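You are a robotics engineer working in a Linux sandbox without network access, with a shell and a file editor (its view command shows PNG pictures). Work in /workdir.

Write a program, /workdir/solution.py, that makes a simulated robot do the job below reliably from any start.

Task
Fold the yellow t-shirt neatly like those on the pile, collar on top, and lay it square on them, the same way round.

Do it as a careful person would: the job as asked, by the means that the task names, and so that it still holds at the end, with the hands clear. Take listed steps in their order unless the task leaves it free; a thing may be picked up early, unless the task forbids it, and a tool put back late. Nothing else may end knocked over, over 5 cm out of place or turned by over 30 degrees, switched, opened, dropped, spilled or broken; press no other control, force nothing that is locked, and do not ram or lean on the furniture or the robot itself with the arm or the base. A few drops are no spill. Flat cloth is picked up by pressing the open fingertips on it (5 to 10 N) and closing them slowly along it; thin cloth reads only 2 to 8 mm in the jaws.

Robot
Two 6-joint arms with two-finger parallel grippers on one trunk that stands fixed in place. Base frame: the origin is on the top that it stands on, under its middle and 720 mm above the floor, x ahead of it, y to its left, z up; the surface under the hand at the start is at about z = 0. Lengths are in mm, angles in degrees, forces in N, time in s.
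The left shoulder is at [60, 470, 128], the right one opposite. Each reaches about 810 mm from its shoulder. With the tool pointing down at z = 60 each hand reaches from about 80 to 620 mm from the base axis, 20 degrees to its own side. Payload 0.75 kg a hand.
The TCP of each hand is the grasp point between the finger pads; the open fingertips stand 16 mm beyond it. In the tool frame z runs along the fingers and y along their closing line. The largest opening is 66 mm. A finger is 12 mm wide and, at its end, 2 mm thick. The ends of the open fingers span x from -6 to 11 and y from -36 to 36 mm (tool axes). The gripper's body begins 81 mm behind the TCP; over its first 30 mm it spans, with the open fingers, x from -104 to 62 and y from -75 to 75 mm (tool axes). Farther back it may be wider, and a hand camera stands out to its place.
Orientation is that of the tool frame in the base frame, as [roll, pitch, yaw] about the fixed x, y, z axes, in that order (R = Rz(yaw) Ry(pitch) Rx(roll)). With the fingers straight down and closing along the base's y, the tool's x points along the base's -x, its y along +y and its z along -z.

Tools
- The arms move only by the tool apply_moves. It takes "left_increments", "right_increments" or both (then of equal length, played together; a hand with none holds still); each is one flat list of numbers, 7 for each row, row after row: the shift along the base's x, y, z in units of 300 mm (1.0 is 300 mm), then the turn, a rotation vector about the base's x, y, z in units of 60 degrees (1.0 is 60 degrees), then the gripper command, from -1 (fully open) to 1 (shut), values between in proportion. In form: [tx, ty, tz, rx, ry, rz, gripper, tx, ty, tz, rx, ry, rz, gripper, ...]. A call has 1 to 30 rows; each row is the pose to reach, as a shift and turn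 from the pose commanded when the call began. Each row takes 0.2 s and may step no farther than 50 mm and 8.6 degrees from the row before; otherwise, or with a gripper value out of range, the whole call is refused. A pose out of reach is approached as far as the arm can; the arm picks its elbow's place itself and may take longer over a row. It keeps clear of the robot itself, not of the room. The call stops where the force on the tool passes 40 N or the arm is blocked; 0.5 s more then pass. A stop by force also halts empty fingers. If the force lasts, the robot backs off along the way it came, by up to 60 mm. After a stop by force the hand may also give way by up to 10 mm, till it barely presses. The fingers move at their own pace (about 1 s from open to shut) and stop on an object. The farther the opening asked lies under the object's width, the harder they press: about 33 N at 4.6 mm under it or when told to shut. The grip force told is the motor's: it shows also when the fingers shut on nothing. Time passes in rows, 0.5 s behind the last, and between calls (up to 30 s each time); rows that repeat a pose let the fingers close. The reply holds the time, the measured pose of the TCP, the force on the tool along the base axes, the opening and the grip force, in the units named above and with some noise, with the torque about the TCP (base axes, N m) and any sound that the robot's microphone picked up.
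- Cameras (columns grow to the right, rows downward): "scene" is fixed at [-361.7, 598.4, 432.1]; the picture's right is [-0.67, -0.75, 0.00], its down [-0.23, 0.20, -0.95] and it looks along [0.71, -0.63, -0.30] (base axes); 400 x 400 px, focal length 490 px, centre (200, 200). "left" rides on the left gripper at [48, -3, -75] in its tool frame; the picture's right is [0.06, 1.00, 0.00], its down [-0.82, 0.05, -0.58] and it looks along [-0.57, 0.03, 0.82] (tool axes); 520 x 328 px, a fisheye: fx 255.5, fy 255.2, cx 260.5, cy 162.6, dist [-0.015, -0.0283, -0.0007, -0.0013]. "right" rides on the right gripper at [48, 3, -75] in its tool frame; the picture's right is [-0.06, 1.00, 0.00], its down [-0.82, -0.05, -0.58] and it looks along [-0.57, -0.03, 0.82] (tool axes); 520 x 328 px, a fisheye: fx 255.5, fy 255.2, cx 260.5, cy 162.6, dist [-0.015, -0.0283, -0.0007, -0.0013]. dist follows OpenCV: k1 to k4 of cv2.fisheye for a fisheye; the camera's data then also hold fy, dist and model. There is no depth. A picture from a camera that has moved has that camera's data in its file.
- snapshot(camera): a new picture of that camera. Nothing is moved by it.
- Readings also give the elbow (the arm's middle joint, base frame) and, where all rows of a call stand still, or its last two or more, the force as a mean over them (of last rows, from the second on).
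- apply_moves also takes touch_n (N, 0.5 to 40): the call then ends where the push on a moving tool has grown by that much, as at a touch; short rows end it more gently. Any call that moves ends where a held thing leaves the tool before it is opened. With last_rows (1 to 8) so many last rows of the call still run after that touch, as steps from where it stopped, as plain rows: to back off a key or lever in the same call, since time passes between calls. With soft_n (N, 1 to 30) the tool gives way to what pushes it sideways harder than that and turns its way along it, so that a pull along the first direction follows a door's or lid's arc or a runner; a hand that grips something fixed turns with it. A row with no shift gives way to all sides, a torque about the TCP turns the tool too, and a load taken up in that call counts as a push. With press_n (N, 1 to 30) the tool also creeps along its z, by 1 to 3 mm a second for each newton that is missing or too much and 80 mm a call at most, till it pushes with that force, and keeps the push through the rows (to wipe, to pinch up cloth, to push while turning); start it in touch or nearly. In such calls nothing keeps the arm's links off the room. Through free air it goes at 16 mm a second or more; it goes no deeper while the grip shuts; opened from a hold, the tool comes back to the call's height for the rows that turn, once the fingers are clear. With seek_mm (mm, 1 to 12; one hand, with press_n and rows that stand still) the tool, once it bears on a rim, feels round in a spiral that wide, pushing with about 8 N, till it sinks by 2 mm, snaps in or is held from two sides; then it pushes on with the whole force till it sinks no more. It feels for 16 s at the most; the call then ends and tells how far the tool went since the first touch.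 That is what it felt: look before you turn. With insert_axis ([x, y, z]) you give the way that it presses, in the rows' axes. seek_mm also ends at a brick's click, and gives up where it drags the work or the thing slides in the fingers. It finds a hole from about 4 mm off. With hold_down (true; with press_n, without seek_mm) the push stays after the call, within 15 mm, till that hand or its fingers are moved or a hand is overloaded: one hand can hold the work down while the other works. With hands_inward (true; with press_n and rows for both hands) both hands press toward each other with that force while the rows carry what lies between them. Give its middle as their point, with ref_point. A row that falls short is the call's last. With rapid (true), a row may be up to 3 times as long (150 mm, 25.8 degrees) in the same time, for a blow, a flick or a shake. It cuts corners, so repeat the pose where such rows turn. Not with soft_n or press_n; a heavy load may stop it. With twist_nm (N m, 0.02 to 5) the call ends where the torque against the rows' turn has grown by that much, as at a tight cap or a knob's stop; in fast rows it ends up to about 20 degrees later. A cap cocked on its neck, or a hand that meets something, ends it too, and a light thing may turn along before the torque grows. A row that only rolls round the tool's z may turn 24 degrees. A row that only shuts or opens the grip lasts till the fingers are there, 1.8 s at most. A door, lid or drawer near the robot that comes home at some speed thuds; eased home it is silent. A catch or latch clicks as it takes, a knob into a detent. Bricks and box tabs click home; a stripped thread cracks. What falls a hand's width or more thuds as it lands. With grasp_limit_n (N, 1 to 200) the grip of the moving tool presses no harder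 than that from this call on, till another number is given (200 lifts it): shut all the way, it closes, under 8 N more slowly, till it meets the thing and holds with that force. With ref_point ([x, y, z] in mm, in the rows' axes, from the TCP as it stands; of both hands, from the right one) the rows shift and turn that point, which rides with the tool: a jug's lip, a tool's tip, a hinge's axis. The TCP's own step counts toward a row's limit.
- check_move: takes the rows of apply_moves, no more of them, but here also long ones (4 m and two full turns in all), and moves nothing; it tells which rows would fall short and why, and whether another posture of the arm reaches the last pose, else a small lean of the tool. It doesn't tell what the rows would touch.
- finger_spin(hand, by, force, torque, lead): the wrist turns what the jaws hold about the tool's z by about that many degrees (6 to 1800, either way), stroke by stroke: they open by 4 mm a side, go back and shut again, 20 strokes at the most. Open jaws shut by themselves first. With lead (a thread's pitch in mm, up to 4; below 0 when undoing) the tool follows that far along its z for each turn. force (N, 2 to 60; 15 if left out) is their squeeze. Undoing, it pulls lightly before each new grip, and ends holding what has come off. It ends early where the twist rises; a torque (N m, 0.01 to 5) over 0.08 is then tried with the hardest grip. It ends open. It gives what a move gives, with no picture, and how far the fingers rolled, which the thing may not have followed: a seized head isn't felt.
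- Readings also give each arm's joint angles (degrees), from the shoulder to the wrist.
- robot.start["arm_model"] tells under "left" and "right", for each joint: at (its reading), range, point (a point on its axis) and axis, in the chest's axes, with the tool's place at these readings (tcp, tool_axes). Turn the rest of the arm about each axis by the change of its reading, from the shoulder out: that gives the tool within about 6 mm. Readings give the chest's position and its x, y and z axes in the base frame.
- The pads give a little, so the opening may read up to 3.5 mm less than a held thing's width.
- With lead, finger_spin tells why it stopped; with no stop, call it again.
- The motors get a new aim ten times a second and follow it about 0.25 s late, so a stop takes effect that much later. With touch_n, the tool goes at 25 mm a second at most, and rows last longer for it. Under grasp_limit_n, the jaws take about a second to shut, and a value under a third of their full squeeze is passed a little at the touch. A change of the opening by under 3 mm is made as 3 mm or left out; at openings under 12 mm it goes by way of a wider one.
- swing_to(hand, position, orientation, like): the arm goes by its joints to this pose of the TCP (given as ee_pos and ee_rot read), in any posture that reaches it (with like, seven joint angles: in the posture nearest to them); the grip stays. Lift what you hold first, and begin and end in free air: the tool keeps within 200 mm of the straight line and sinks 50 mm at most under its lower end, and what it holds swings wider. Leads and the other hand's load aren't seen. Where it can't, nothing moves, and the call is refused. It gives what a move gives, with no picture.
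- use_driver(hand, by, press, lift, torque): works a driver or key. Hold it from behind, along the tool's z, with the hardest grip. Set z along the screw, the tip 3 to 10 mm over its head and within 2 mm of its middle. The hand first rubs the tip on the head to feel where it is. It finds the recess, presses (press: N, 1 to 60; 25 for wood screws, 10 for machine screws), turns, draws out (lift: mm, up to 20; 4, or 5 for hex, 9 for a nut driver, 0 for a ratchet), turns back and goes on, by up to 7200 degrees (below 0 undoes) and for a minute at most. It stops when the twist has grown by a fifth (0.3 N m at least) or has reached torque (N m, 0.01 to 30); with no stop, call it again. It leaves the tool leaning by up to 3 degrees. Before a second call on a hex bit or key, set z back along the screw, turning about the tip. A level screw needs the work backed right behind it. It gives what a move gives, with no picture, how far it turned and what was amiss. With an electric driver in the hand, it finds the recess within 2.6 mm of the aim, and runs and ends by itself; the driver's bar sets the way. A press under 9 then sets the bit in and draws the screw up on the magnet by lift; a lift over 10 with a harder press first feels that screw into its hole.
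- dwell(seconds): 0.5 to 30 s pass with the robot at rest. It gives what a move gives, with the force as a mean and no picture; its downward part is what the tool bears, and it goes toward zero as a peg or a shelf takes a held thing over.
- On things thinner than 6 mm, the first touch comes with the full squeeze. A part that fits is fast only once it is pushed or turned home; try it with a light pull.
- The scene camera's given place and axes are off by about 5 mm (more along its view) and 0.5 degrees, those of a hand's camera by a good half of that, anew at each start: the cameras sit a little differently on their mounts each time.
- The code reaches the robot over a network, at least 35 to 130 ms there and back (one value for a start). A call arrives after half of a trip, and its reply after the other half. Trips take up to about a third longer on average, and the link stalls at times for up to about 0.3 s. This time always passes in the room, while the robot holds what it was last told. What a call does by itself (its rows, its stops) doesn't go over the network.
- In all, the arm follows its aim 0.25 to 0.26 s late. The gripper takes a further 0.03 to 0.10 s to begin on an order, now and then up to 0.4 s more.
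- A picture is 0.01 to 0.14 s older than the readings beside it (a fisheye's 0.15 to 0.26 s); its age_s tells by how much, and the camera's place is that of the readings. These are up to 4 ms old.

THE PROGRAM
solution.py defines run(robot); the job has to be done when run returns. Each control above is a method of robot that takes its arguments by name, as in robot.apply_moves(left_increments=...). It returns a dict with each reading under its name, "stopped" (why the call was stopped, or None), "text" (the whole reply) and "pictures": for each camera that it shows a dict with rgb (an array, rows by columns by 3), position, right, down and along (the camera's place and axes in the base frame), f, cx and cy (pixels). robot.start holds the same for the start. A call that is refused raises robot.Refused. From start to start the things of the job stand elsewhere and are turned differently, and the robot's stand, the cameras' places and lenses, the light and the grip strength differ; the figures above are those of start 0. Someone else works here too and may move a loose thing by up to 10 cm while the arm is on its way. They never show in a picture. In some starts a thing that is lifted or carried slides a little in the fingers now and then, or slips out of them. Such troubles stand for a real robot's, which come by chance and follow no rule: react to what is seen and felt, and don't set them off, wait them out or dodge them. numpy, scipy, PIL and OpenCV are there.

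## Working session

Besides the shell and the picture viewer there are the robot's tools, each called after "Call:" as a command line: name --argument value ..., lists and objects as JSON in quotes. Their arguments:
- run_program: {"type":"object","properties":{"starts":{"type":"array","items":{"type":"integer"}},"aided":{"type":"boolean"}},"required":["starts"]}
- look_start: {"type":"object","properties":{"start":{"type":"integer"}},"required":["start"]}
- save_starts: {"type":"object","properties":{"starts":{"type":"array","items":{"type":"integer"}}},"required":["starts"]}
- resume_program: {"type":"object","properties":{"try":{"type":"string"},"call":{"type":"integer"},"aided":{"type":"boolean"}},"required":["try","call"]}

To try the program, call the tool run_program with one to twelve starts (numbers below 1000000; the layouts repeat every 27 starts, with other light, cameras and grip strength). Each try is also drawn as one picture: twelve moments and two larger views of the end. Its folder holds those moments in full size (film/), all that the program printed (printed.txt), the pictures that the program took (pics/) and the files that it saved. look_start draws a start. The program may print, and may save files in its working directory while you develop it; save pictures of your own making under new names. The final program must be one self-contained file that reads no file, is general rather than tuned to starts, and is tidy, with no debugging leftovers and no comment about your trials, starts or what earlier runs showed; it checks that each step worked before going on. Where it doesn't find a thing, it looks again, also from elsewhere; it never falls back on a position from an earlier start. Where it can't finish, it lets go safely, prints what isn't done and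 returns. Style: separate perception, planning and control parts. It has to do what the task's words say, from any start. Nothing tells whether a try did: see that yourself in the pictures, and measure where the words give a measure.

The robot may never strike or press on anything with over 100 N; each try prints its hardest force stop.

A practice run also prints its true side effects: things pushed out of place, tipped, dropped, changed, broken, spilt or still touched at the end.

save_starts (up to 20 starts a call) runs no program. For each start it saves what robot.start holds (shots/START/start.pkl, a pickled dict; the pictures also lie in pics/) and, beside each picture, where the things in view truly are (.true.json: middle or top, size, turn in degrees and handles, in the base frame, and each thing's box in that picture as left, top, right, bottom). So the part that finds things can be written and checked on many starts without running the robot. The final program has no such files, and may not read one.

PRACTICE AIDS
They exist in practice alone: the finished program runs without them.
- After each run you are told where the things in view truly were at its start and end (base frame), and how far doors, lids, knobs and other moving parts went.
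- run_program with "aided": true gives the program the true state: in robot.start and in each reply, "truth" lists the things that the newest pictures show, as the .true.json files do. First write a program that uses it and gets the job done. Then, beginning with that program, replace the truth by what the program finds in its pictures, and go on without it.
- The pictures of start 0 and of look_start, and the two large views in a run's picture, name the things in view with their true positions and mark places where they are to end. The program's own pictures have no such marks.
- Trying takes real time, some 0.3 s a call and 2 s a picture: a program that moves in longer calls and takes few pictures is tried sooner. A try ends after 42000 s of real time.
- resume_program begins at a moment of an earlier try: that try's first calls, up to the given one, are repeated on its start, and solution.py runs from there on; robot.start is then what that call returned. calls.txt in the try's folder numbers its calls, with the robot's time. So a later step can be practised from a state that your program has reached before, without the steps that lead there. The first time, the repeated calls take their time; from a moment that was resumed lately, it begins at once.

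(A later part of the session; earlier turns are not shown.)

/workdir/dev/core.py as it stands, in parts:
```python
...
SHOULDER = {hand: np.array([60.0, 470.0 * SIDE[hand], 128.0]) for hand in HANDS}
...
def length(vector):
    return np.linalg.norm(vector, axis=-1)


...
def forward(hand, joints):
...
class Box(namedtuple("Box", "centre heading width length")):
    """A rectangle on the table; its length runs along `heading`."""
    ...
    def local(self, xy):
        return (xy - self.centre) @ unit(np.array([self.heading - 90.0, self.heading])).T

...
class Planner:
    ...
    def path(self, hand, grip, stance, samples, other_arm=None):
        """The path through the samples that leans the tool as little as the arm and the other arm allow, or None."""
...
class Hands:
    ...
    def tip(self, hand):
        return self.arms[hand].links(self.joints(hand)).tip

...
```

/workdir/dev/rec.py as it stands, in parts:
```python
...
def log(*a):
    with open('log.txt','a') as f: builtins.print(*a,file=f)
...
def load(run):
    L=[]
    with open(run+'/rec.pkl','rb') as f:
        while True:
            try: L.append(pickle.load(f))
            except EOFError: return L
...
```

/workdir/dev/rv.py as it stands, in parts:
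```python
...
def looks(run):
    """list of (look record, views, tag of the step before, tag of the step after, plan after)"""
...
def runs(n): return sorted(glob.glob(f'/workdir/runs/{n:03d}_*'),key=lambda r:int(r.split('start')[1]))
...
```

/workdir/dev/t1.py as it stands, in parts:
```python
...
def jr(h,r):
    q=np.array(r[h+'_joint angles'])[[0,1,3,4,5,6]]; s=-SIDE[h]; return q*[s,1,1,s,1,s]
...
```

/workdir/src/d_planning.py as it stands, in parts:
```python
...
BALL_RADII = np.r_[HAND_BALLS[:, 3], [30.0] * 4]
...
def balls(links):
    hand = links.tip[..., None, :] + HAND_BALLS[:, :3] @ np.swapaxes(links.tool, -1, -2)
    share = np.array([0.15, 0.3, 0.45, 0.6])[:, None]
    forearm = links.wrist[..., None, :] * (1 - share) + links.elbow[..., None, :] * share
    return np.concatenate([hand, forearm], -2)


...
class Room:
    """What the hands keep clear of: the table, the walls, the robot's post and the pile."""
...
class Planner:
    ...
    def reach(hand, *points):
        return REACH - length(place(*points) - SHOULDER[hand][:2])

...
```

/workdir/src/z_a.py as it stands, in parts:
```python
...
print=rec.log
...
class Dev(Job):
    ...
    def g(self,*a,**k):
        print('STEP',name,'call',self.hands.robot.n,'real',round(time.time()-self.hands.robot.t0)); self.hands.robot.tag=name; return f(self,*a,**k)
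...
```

View /workdir/pics/a.png

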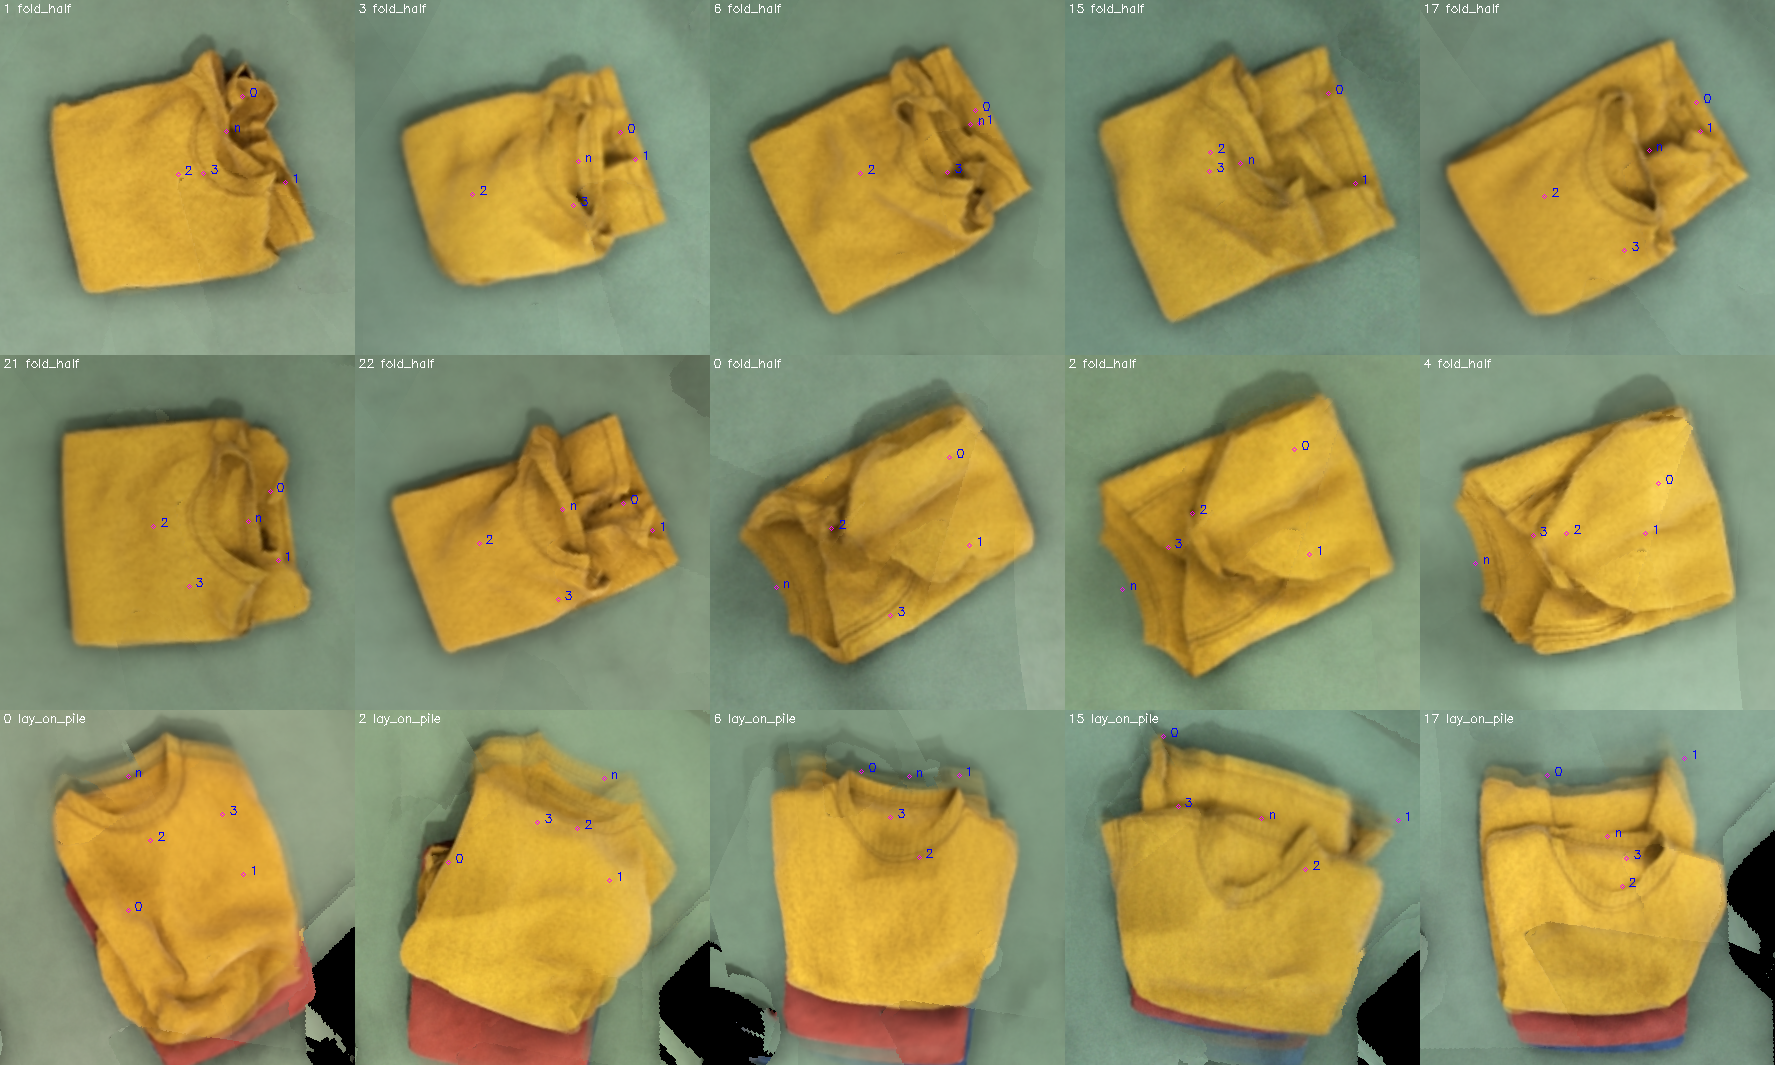

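```bash
cd /workdir/dev && cat > /tmp/m1.py <<'E'
import sys; sys.path.insert(0,'/workdir/dev')
from rv import *
n=int(sys.argv[1])
for r in runs(n):
    K=looks(r); s=r.split('start')[1]
    idx=[i for i,k in enumerate(K) if k['before']=='lay_by_hem']
    if not idx or idx[-1]+1>=len(K): continue
    i0=idx[-1]; F=Box(*K[i0+1]['shape'][0])
    print('==',s,[l.split('VARIANT')[1].strip() for l in open(r+'/log.txt') if 'VARIANT' in l][:2])
    for k in K[i0:i0+4]:
        P=F.local(k['points']); T=k['truth']; c=F.local(np.array(T['own_corners']+[T['neck']])[:,:2])
        ext=[(P[np.abs(P[:,1]-y)<5,0]) for y in(-180,-80,0,140)]
        print(f"{k['before']:11s}",' '.join(f'{e.min():5.0f}{e.max():5.0f} |' if len(e) else '           |' for e in ext),f'y {P[:,1].min():.0f} {P[:,1].max():.0f}','n',c[4].round(),'h',c[0].round(),c[1].round(),'s',c[2].round(),c[3].round())
E
python3 /tmp/m1.py 20 | cut -c1-170; grep -v shift ../runs/020_start5/log.txt | cut -c1-220 | head -24
```

```text
== 0 ['flip (90.0, 30.0)', 'side (135.0, 0.0)']
lay_by_hem   -158  156 |  -158  158 |  -159  159 |  -177  155 | y -206 202 n [  7. 193.] h [ 143. -195.] [-139. -190.] s [-232.  108.] [219. 102.]
fold_side    -156   74 |  -152   73 |  -152   76 |  -165   81 | y -217 195 n [ 10. 187.] h [   0. -186.] [-136. -195.] s [-229.  100.] [-60. 104.]
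fold_side     -80   63 |   -80   69 |   -80   72 |   -83   77 | y -226 189 n [  4. 181.] h [ -11. -191.] [ -36. -198.] s [ 23. 108.] [-68. 101.]
fold_half              |            |   -67   59 |   -89   77 | y -6 233 n [ -3. 227.] h [32. 35.] [-47.  55.] s [ 22. 159.] [-71. 146.]
== 1 ['flip (135.0, 30.0)', 'side (135.0, 30.0)']
lay_by_hem   -150  138 |  -155  157 |  -155  160 |  -197  177 | y -218 203 n [ 20. 193.] h [ 133. -199.] [-126. -209.] s [-207.  124.] [154. 124.]
fold_side    -181   55 |  -172   64 |  -161   78 |  -180  101 | y -242 185 n [ 29. 170.] h [  18. -211.] [-161. -209.] s [-202.  119.] [ -2. 107.]
fold_side    -116   57 |  -105   68 |   -91   88 |   -74  118 | y -241 184 n [ 44. 168.] h [  20. -208.] [ -66. -223.] s [32. 88.] [ 15. 107.]
fold_half    -134   53 |            |            |            | y -315 -89 n [ -24. -263.] h [  -2. -289.] [ -89. -291.] s [ -40. -207.] [ -49. -228.]
== 2 ['flip (135.0, 30.0)', 'side (180.0, 30.0)']
lay_by_hem   -140  152 |  -156  154 |  -158  154 |  -188  188 | y -219 214 n [  1. 210.] h [ 136. -178.] [-109. -182.] s [-226.  116.] [135. 152.]
fold_side    -150   62 |  -164   78 |  -158   87 |  -187   98 | y -225 212 n [  8. 207.] h [   3. -188.] [-122. -176.] s [-224.  116.] [ 24. 155.]
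fold_side     -86   65 |   -89   79 |   -93   87 |   -88   97 | y -225 209 n [  5. 206.] h [   6. -188.] [ -17. -193.] s [ 36. 116.] [ 21. 153.]
fold_half              |            |            |   -89   93 | y 19 259 n [  6. 259.] h [48. 64.] [-42.  95.] s [ 39. 172.] [ 22. 205.]
== 3 ['flip (135.0, 0.0)', 'side (180.0, 0.0)']
lay_by_hem   -141  150 |  -152  151 |  -154  155 |  -194  189 | y -214 210 n [ -6. 205.] h [ 131. -193.] [-129. -195.] s [-222.  126.] [134. 154.]
fold_side    -143   63 |  -150   73 |  -149   78 |  -186   82 | y -219 206 n [ -1. 201.] h [  10. -195.] [-134. -198.] s [-219.  124.] [-47. 153.]
fold_side     -74   63 |   -74   73 |   -74   79 |   -78   81 | y -219 205 n [ -1. 203.] h [   9. -196.] [ -17. -204.] s [ 30. 128.] [-29. 155.]
fold_half     -83   85 |   -47   16 |            |            | y -293 -80 n [  -3. -230.] h [   4. -275.] [ -23. -278.] s [  11. -131.] [ -37. -209.]
== 4 ['flip (90.0, 30.0)', 'side (135.0, 30.0)']
lay_by_hem   -154  154 |  -154  156 |  -153  157 |  -162  158 | y -206 198 n [  1. 191.] h [ 150. -173.] [-148. -183.] s [-230.  103.] [126. 121.]
fold_side    -171   60 |  -166   74 |  -160   79 |  -154   79 | y -228 192 n [  1. 183.] h [   5. -147.] [-165. -185.] s [-232.   99.] [  5. 125.]
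fold_side    -108   67 |  -101   82 |   -94   88 |   -86   92 | y -242 191 n [ 13. 182.] h [  12. -146.] [ -57. -216.] s [16. 94.] [ 17. 125.]
fold_side    -106   71 |  -100   84 |   -95   89 |   -86   90 | y -243 189 n [ 11. 180.] h [  14. -148.] [ -55. -232.] s [14. 91.] [ 15. 123.]
== 6 ['flip (135.0, 0.0)', 'side (180.0, 0.0)']
lay_by_hem   -143  151 |  -155  155 |  -158  153 |  -176  189 | y -216 212 n [  4. 197.] h [ 139. -208.] [-114. -186.] s [-218.  119.] [158. 139.]
fold_side    -161   59 |  -163   70 |  -159   75 |  -176   87 | y -233 206 n [ 11. 194.] h [  11. -210.] [-136. -195.] s [-218.  118.] [-31. 138.]
fold_side     -93   55 |   -95   64 |   -97   66 |  -102   70 | y -230 207 n [ -9. 198.] h [   7. -207.] [ -24. -212.] s [ 40. 115.] [-23. 141.]
fold_half    -118   55 |  -118   54 |            |            | y -279 -66 n [ -19. -257.] h [  -9. -267.] [ -22. -265.] s [ -16. -149.] [ -49. -220.]
== 10 ['flip (135.0, 0.0)', 'side (135.0, 0.0)']
lay_by_hem   -142  152 |  -155  158 |  -155  157 |  -203  198 | y -220 216 n [ -5. 217.] h [ 130. -185.] [-126. -194.] s [-233.  121.] [198. 148.]
fold_side    -142   74 |  -150   79 |  -151   81 |  -195   88 | y -222 214 n [ -6. 217.] h [  10. -200.] [-126. -205.] s [-232.  116.] [-61. 140.]
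fold_side     -76   69 |   -74   79 |   -77   80 |   -84   84 | y -224 210 n [-11. 213.] h [   2. -202.] [ -27. -207.] s [ 32. 134.] [-62. 135.]
fold_half              |            |  -112   72 |   -84   89 | y -39 229 n [-10. 233.] h [ -1. 196.] [-92. -10.] s [ 47. 164.] [-60. 153.]
== 15 ['flip (135.0, 30.0)', 'side (135.0, 30.0)']
lay_by_hem   -142  153 |  -155  154 |  -158  154 |  -199  186 | y -222 216 n [ -0. 211.] h [ 140. -199.] [-110. -205.] s [-234.  115.] [138. 152.]
fold_side    -147   64 |  -155   80 |  -155   87 |  -189   96 | y -227 211 n [  7. 206.] h [  20. -206.] [-116. -204.] s [-230.  113.] [ 17. 154.]
fold_side     -82   68 |   -89   86 |   -91   92 |   -90  104 | y -224 209 n [  7. 206.] h [  23. -204.] [ -34. -199.] s [ 29. 122.] [ 44. 158.]
fold_half     -94   69 |   -96   86 |   -95   93 |   -85  107 | y -220 206 n [ 18. 201.] h [  23. -200.] [ -46. -193.] s [ 32. 117.] [ 47. 152.]
== 17 ['flip (135.0, 30.0)', 'side (180.0, 0.0)']
lay_by_hem   -145  148 |  -153  153 |  -157  156 |  -200  188 | y -220 216 n [  4. 205.] h [ 136. -209.] [-128. -207.] s [-231.  114.] [128. 142.]
fold_side    -151   66 |  -153   72 |  -154   79 |  -196   84 | y -225 215 n [ 11. 205.] h [   7. -212.] [-136. -203.] s [-227.  114.] [-44. 139.]
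fold_side     -86   57 |   -81   68 |   -81   76 |   -83   83 | y -230 213 n [ 11. 202.] h [  -4. -215.] [ -25. -203.] s [ 37. 113.] [-40. 135.]
fold_half     -99   75 |   -90   65 |            |            | y -304 -66 n [  -5. -237.] h [  13. -295.] [ -11. -286.] s [   1. -135.] [ -75. -177.]
== 21 ['flip (90.0, 30.0)', 'side (180.0, 30.0)']
lay_by_hem   -155  156 |  -156  153 |  -157  156 |  -145  175 | y -210 206 n [-13. 210.] h [ 140. -192.] [-131. -191.] s [-233.  123.] [229. 128.]
fold_side    -158   67 |  -157   83 |  -155   88 |  -134   97 | y -219 195 n [ -3. 200.] h [   8. -195.] [-135. -191.] s [-229.  114.] [-50. 125.]
fold_side     -95   67 |   -97   83 |   -95   88 |   -95   97 | y -220 196 n [ -1. 201.] h [   7. -196.] [ -43. -190.] s [ 27. 122.] [-44. 123.]
fold_half    -107   97 |   -80   14 |            |            | y -296 -69 n [ -16. -247.] h [   4. -274.] [ -57. -262.] s [   6. -164.] [ -55. -179.]
== 22 ['flip (135.0, 0.0)', 'side (135.0, 0.0)']
lay_by_hem   -149  153 |  -156  154 |  -157  154 |  -194  192 | y -219 216 n [ -2. 210.] h [ 144. -201.] [-132. -205.] s [-227.  117.] [145. 150.]
fold_side    -144   68 |  -149   73 |  -150   76 |  -185   82 | y -221 214 n [  4. 208.] h [ -13. -184.] [-125. -211.] s [-225.  111.] [-53. 148.]
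fold_side     -66   71 |   -69   73 |   -76   70 |   -88   65 | y -222 212 n [-18. 203.] h [  -6. -194.] [ -39. -203.] s [ 40. 122.] [-54. 141.]
fold_half     -79   71 |            |            |            | y -314 -89 n [   8. -237.] h [ -10. -289.] [ -43. -303.] s [  10. -156.] [ -65. -200.]
pile [  53.8 -174.   -13.3  181.6  219.9] 38.0 placement (array([360.,  60.]), np.float64(110.0))
STEP drag call 54 real 227
  [57] t=74.3 real 27 l [ 19.2 313.1  19.7] F[0.9 0.1 4.8] w46.0  left hand out of reach, approached as far as the arm can:row 3 (row 3: the arm would meet the robot's body; short by 3.0 mm and 0.0 degrees)
SETBACK a hand fell short of its path
  [58] t=75.5 real 61 l [ 16.9 302.8  40.5] F[-0.6 -2.3  1.3] w46.0 r [ 335.2 -388.6  288.1] F[-0.2  0.  -1.8] w65.9 
STEP drag call 81 real 533
  [84] t=107.9 real 25 l [ 23.2 311.5  19.4] F[0.5 1.2 8.1] w46.0 
  [85] t=113.5 real 238 l [ 23.3 310.1  19.2] F[-0.1 -0.4  9.1] w5.5 
  [87] t=114.8 real 39 l [ 12.8 354.5  70. ] F[-0.1 -0.5 -2.4] w5.1  left hand out of reach, approached as far as the arm can:row 3 (row 3: the arm would meet the robot's body; short by 24.0 mm and 6.0 degrees)
SETBACK a hand fell short of its path
  [89] t=116.5 real 44 l [ 10.4 348.2  88.3] F[ 1.5 -1.7 -0.8] w46.4 r [ 335.7 -387.3  289.2] F[-0.8  0.2 -0.9] w65.9 
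STEP drag call 113 real 1639
  [114] t=148.3 real 141 l [ 64.3 327.9  83. ] F[-2.3 -2.9  0. ] w65.9 r [ 335.7 -388.   285.8] F[ 0.8 -0.8 -2.1] w65.9  left hand out of reach, approached as far as the arm can:row 17 (row 17: the arm would meet the rob
SETBACK a hand fell short of its path
STEP drag call 139 real 2607
  [141] t=189.4 real 81 l [ 76.1 335.4  74.7] F[-0.8 -0.1  2.4] w65.9 r [ 334.8 -388.1  288.5] F[-0.6  0.6 -1.4] w65.9  left hand out of reach, approached as far as the arm can:row 14 (row 14: the arm would meet the robo
SETBACK a hand fell short of its path
```

```bash
cd /workdir/dev && grep -n "DRUMS\|POST_\|BASE" ../src_019/d_planning.py | head; cat > /tmp/m2.py <<'E'
import sys; sys.path.insert(0,'/workdir/dev')
from rv import *
import re
room=Room()
def base_gap(J,hand='left'):
    l=forward(hand,J); c=balls(l); g=np.maximum(length(c[:,:2]-SHOULDER[hand][:2])-65,c[:,2]-160)-BALL_RADII; return l,g
rows=[]
for r in sorted(glob.glob('/workdir/runs/01[5-9]_*')+glob.glob('/workdir/runs/020_*')):
    try: L=rec.load(r)
    except Exception: continue
    for e in L:
        if e['kind']=='call' and e['name']=='apply_moves':
            J=jr('left',e['reply']); l,g=base_gap(J); bad='meet the robot' in e['reply']['text']
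            if bad or g.min()<25: rows.append((g.min(),r[-12:],e['n'],bad,g.argmin(),l.tip.round(),J.round(),l.tool[:,2].round(2),re.findall(r'\w+ hand out of reach.*',e['reply']['text'])[:1]))
for x in sorted(rows,key=lambda x:x[0])[:25]: print(round(x[0]),*[str(v)[:150] for v in x[1:]])
E
python3 /tmp/m2.py
```

```text
13:POST_FOOT_RADIUS, POST_FOOT_HEIGHT, POST_RADIUS, POST_SLOPE = 55.0, 100.0, 25.0, 0.3
14:BASE_RADIUS, BASE_HEIGHT = 85.0, 160.0
62:        foot = np.maximum(length(xy) - POST_FOOT_RADIUS, z - POST_FOOT_HEIGHT)
63:        post = length(xy + np.maximum(z - 80.0, 0.0)[..., None] * [POST_SLOPE, 0.0]) - POST_RADIUS
64:        bases = [np.maximum(length(xy - SHOULDER[hand][:2]) - BASE_RADIUS, z - BASE_HEIGHT) for hand in HANDS]
223:               length(outline) - POST_FOOT_RADIUS - 20.0, length(place(sleeve * near)) - 125.0,
5 s/020_start5 142 False 7 [ 77. 328.  77.] [-81. -44. 152.  -2.  66.  23.] [-0.  -0.1 -1. ] []
9 s/020_start5 89 False 7 [ 10. 350.  72.] [-106.  -35.  149.   -4.   72.   -7.] [-0.   0.1 -1. ] []
9 s/020_start5 141 True 7 [ 76. 336.  58.] [-81. -36. 152.  -2.  66.  23.] [-0.  0. -1.] ["left hand out of reach, approached as far as the arm can: row 14 (row 14: the arm would meet the robot's body; short by 14.0 mm and 5.0 degrees)"]
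14 s/020_start5 87 True 7 [ 13. 358.  55.] [-105.  -28.  149.   -4.   72.   -6.] [-0.   0.2 -1. ] ["left hand out of reach, approached as far as the arm can: row 3 (row 3: the arm would meet the robot's body; short by 24.0 mm and 6.0 degrees)"]
21 s/020_start5 55 False 7 [ 18. 324.  46.] [-100.  -31.  152.   -4.   60.   -2.] [-0.1  0.  -1. ] []
23 s/020_start5 82 False 7 [ 22. 320.  46.] [-99. -31. 152.  -5.  59.   1.] [-0.1  0.  -1. ] []
31 s/020_start5 57 True 7 [ 18. 313.   4.] [-101.  -21.  155.   -4.   46.   -2.] [-0.1  0.  -1. ] ["left hand out of reach, approached as far as the arm can: row 3 (row 3: the arm would meet the robot's body; short by 3.0 mm and 0.0 degrees)"]
33 s/020_start5 114 True 7 [ 66. 331.  67.] [-97. -27. 146.   6.  72.  21.] [ 0.1  0.2 -1. ] ["left hand out of reach, approached as far as the arm can: row 17 (row 17: the arm would meet the robot's body; short by 10.0 mm and 6.0 degrees)"]
40 s/017_start5 48 True 7 [ 30. 349.  63.] [-87. -16. 143. -10.  80.  -4.] [-0.2  0.4 -0.9] ["left hand out of reach, approached as far as the arm can: row 3 (row 3: the arm would meet the robot's body; short by 17.0 mm and 2.0 degrees)"]
232 s/017_start4 165 True 15 [80. 61.  7.] [-78.  35.  84. -19.  85. 147.] [-0.4  0.3 -0.9] ["left hand out of reach, approached as far as the arm can: row 3 (row 3: the arm would meet the robot's body; short by 4.0 mm and 0.0 degrees)"]
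```

```bash
cd /workdir && cp -r src src_020 && cd dev && cat ed.py && cat dry.py && head -5 ../runs/020_start22/calls.txt && grep -n "STEP" ../runs/020_start{22,10,0,3,6,17}/log.txt | grep half && sed -n 211,219p ../runs/020_start22/calls.txt | cut -c1-100; sed -n 1,200p sim.py | head -90
```

```text
def edit(p,pairs):
    p='/workdir/src/'+p; s=open(p).read()
    for a,b in pairs:
        if isinstance(a,tuple):
            i=s.index(a[0]); j=s.index(a[1],i) if a[1] else len(s); s=s[:i]+b+s[j:]
        else:
            assert a in s,a; s=s.replace(a,b)
    open(p,'w').write(s)
from sim import *
from t1 import mosaic,px
import traceback,rec,os,builtins
rec.log=builtins.print; rec.dump=lambda x:None
os.makedirs('/workdir/locks',exist_ok=True)
exec(open('/workdir/src/z_a.py').read(),core.__dict__)
core.print=lambda *a:None if a[0] in('STEP','  shift') else builtins.print(*a)
def dry(i,noise=(8,8,2),pics=None):
    R=Sim(i); rng=np.random.default_rng(i); R.n=0; R.t0=time.time(); R.Y=None; R.tag=''
    job=core.Dev(R); carry=job.hands.carry; T=[time.time()]
    def c(plan,outline):
        cpu=time.time()-T[0]; t0,a0=R.t,R.awake; carry(plan,outline); n=R.tag; d=''
        for h,p in plan.paths.items():
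            q=job.hands.arms[h].joints(*p); ln=np.degrees(np.arccos(np.clip(-p.tools[:,2,2],-1,1))); sk=wrap(2*(heading(p.tools[0][:,1])-plan.grips[h].closing))/2
            d+=f' {h[0]} {plan.grips[h].point.round()} skew {sk:.0f} lean {ln[0]:.0f}/{ln.max():.0f}/{ln[plan.rests[-2]]:.0f} top {p.tips[:,2].max():.0f}'
        print(i,n,f'cpu {cpu:.1f} sim {R.t-t0:.1f} awake {R.awake-a0:.1f}',d)
        if pics is not None:
            im=mosaic(outline.views,3)
            for h,p in plan.paths.items():
                col=(255,0,0) if h=='left' else (0,0,255)
                cv2.polylines(im,[np.array([px(x[:2]) for x in p.tips])],False,col)
                for r in plan.rests[:-1]:
                    a=p.tips[r,:2]; y=p.tools[r][:2,1]; x=p.tools[r][:2,0]; cv2.line(im,px(a-23*y),px(a+23*y),(255,255,255),2); cv2.line(im,px(a),px(a+25*x),(0,0,0))
            pics.append(im[30:,60:-60])
        if n=='drag':
            a=plan.paths['left'].tips[-1,:2]; tw=heading(a-[260,-10])
            R.poly=[Box(a,tw,0,0).place(np.array([[0,14],[25,-20],[60,-200],[30,-440],[-50,-430],[-130,-330],[-70,-200],[-25,-20]])*[-1,1])]
        elif n=='lay_by_ends':
            a,b=[plan.paths[h].tips[-1,:2] for h in HANDS]
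            R.set_shape(Shape((a+b)/2-[108,0]+rng.normal(size=2)*noise[:2],rng.normal()*noise[2],[(90,100)]))
        elif n=='lay_by_hem':
            p=job.placement; R.shape=Shape(p.frame.centre+rng.normal(size=2)*noise[:2],p.frame.heading+rng.normal()*noise[2]); R.set_shape(R.shape)
        elif n=='fold_side':
            R.shape=R.shape.folded_along([(-TAPER,86.),(180+TAPER,86.)][len(R.shape.folds)]); R.set_shape(R.shape)
        elif n=='fold_half':
            R.set_shape(R.shape.folded_along((90.,-15.) if job.HALF=='collar' else (-90.,10.)))
        elif n=='lay_on_pile':
            b=R.pile; R.poly=[b.place(np.array([[1,1],[1,-1],[-1,-1],[-1,1]])*[b.width/2,b.length/2])]; R.z=R.top+14; R.neck=b
        T[0]=time.time()
    job.hands.carry=c
    core.script(job,R)
    print(i,'total sim',round(R.t),'awake',round(R.awake))
    return R,job
if __name__=='__main__':
    pics=[]
    for i in sys.argv[1:]: dry(int(i),pics=pics)
    save(tile(pics[:9],3),'a')
1 4.4 s apply_moves
2 4.4 s snapshot
3 4.5 s snapshot
4 7.0 s apply_moves
5 7.0 s snapshot
../runs/020_start22/log.txt:46:STEP fold_half call 204 real 3112
../runs/020_start10/log.txt:46:STEP fold_half call 182 real 2652
../runs/020_start0/log.txt:47:STEP fold_half call 217 real 3015
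../runs/020_start3/log.txt:46:STEP fold_half call 205 real 2919
../runs/020_start6/log.txt:46:STEP fold_half call 215 real 2847
../runs/020_start17/log.txt:46:STEP fold_half call 204 real 3080
211 267.3 s snapshot
212 267.3 s snapshot
213 267.4 s snapshot
214 268.2 s apply_moves
215 268.3 s snapshot
216 268.4 s snapshot
217 268.4 s snapshot
218 271.0 s apply_moves
219 271.1 s snapshot
"""rendering stand-in for dry runs: perfect kinematics, paper-like shirt set by the harness"""
import sys,pickle,json,time,copy; sys.path.insert(0,'/workdir/dev')
from core import *
import core
from cam import rays,tile,save
np.set_printoptions(precision=1,suppress=True,linewidth=200)
def full(h,q):
    s=-SIDE[h]; q=q*[s,1,1,s,1,s]; return list(np.insert(q,2,0.))
class Sim:
    class Refused(Exception): pass
    def __init__(s,i):
        s.start=pickle.load(open(f'/workdir/shots/{i}/start.pkl','rb'))
        arms,V,s.pile,s.top,s.walls=pickle.load(open(f'/tmp/cal_{i}.pkl','rb'))
        s.mount={v.arm.hand:v for v in V[:2]}
        s.poly=[Outline(V,3.).points]; s.z=3.; s.neck=None
        rng=np.random.default_rng(i); s.tex=blur(rng.normal(size=(700,900)),2.); s.tex/=s.tex.std()
        s.q={h:np.delete(s.start[h+'_joint angles'],2)*[-SIDE[h],1,1,-SIDE[h],1,-SIDE[h]] for h in HANDS}
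        s.cmd={h:(tcp(forward(h,s.q[h])),forward(h,s.q[h]).tool) for h in HANDS}; s.w={h:66. for h in HANDS}; s.t=0; s.arm={h:Arm(h) for h in HANDS}
        s.room=Room(); s.room.walls=(s.walls[0][5:-5],s.walls[1][5:-5]); s.room.pile,s.room.pile_top=s.pile,s.top
        s.trace=[]; s.awake=0
        uv=np.moveaxis(np.mgrid[0:328,0:520],0,-1)[...,::-1]
        s.rays={h:rays({**v.picture,'right':[1,0,0],'down':[0,1,0],'along':[0,0,1]},uv) for h,v in s.mount.items()}
        s.fing={h:np.all([~v.open for v in V if v.arm.hand==h],0) for h in HANDS}
    def reply(s):
        r={'stopped':None,'text':'','time_s':round(s.t,1),'pictures':{}}
        for h in HANDS: r[h+'_joint angles']=full(h,s.q[h]); r[h+'_grip_width']=s.w[h]; r[h+'_wrist_force']=[0,0,0]; r[h+'_ee_pos']=list(tcp(forward(h,s.q[h])))
        return r
    def apply_moves(s,**a):
        M={h:np.array(a[h+'_increments']).reshape(-1,7) for h in HANDS if h+'_increments' in a}
        n=len(next(iter(M.values()))); assert 1<=n<=30 and all(len(m)==n for m in M.values()); o=dict(s.cmd)
        worst=99; mg=99
        for k in range(n):
            for h,m in M.items():
                p=o[h][0]+m[k,:3]*300; R=rotation(m[k,3:6]*60)@o[h][1]
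                assert length(p-s.cmd[h][0])<50 and length(rotation_between(s.cmd[h][1],R))<8.6,(length(p-s.cmd[h][0]),length(rotation_between(s.cmd[h][1],R)))
                assert -1<=m[k,6]<=1
                s.cmd[h]=(p,R); tip=p+16*R[:,2]; tip[2]=max(tip[2],s.room.surface(tip[:2])-1)
                s.q[h]=inverse(h,tip,R); w=33*(1-m[k,6]); s.w[h]=max(w,4.)
                if s.t>3: mg=min(mg,joint_margin(s.q[h]))
            B=[forward(h,s.q[h]) for h in HANDS]
            worst=min(worst,gap_between(*B)-26,*(s.room.clearance(b)+10 for b in B))
            s.trace.append((s.t,{h:forward(h,s.q[h]) for h in HANDS},dict(s.w)))
        dt=.2*n+.6; s.t+=dt
        if min(s.w.values())<60: s.awake+=dt
        if worst<0 or mg<-3: print(f'   !! t={s.t:.1f} clearance {worst:.0f} margin {mg:.0f}')
        return s.reply()
    def swing_to(s,**a): s.t+=1; return s.reply()
    def snapshot(s,camera):
        if camera=='scene': return {'pictures':{}}
        v=s.mount[camera]; rd=forward(camera,s.q[camera]); tr=s.arm[camera].links(s.q[camera])
        pic={**v.picture,'position':rd.tip+rd.tool@v.mount_place}
        pic['right'],pic['down'],pic['along']=v.mount_axes@rd.tool.T
        P=tr.tip+tr.tool@v.mount_place; D=s.rays[camera]@(v.mount_axes@tr.tool.T); D[...,2]=np.minimum(D[...,2],-1e-3)
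        at=lambda z:(P+D*((z-P[2])/D[...,2])[...,None])[...,:2]
        G=at(0); im=np.array([110,150,120.])*(1+.03*lookup(s.tex,(G+[400,900])/2))[...,None]
        im[(s.room.wall_distance(G[::4,::4])<0).repeat(4,0).repeat(4,1)]=200
        def neck(B,G,top):
            L=B.local(G); return (np.abs(L[...,0])<50)&(np.abs(L[...,1]-top+62-42*np.abs(L[...,0]/58)**2.6)<2.5)
        G=at(s.top-10); im[s.pile.distance(G)<0]=[200,90,80]; G=at(s.top); im[neck(s.pile,G,s.pile.length/2)]=[150,65,60]
        m=np.zeros((420,512),np.uint8)
        for p in s.poly:
            cv2.fillPoly(m,[(to_cells(p)[:,::-1]*16).astype(np.int32)],1,shift=4) if p.dtype!=bool else np.copyto(m,1,where=p)
        G=at(s.z); im[lookup(m.astype(float),to_cells(G))>.5]=[215,165,50]
        if s.neck is not None: im[neck(s.neck,at(s.z+10),s.neck.length/2)]=[160,120,35]
        im[s.fing[camera]]=45
        pic['rgb']=np.clip(im+np.random.normal(0,1.5,im.shape),0,255).astype(np.uint8); s.t+=.1
        return {'pictures':{camera:pic}}
    def set_shape(s,shape): s.poly=[shape.distance(GRID,SHIRT)<0]; s.z=[3,6,10,16][len(shape.folds)]
```

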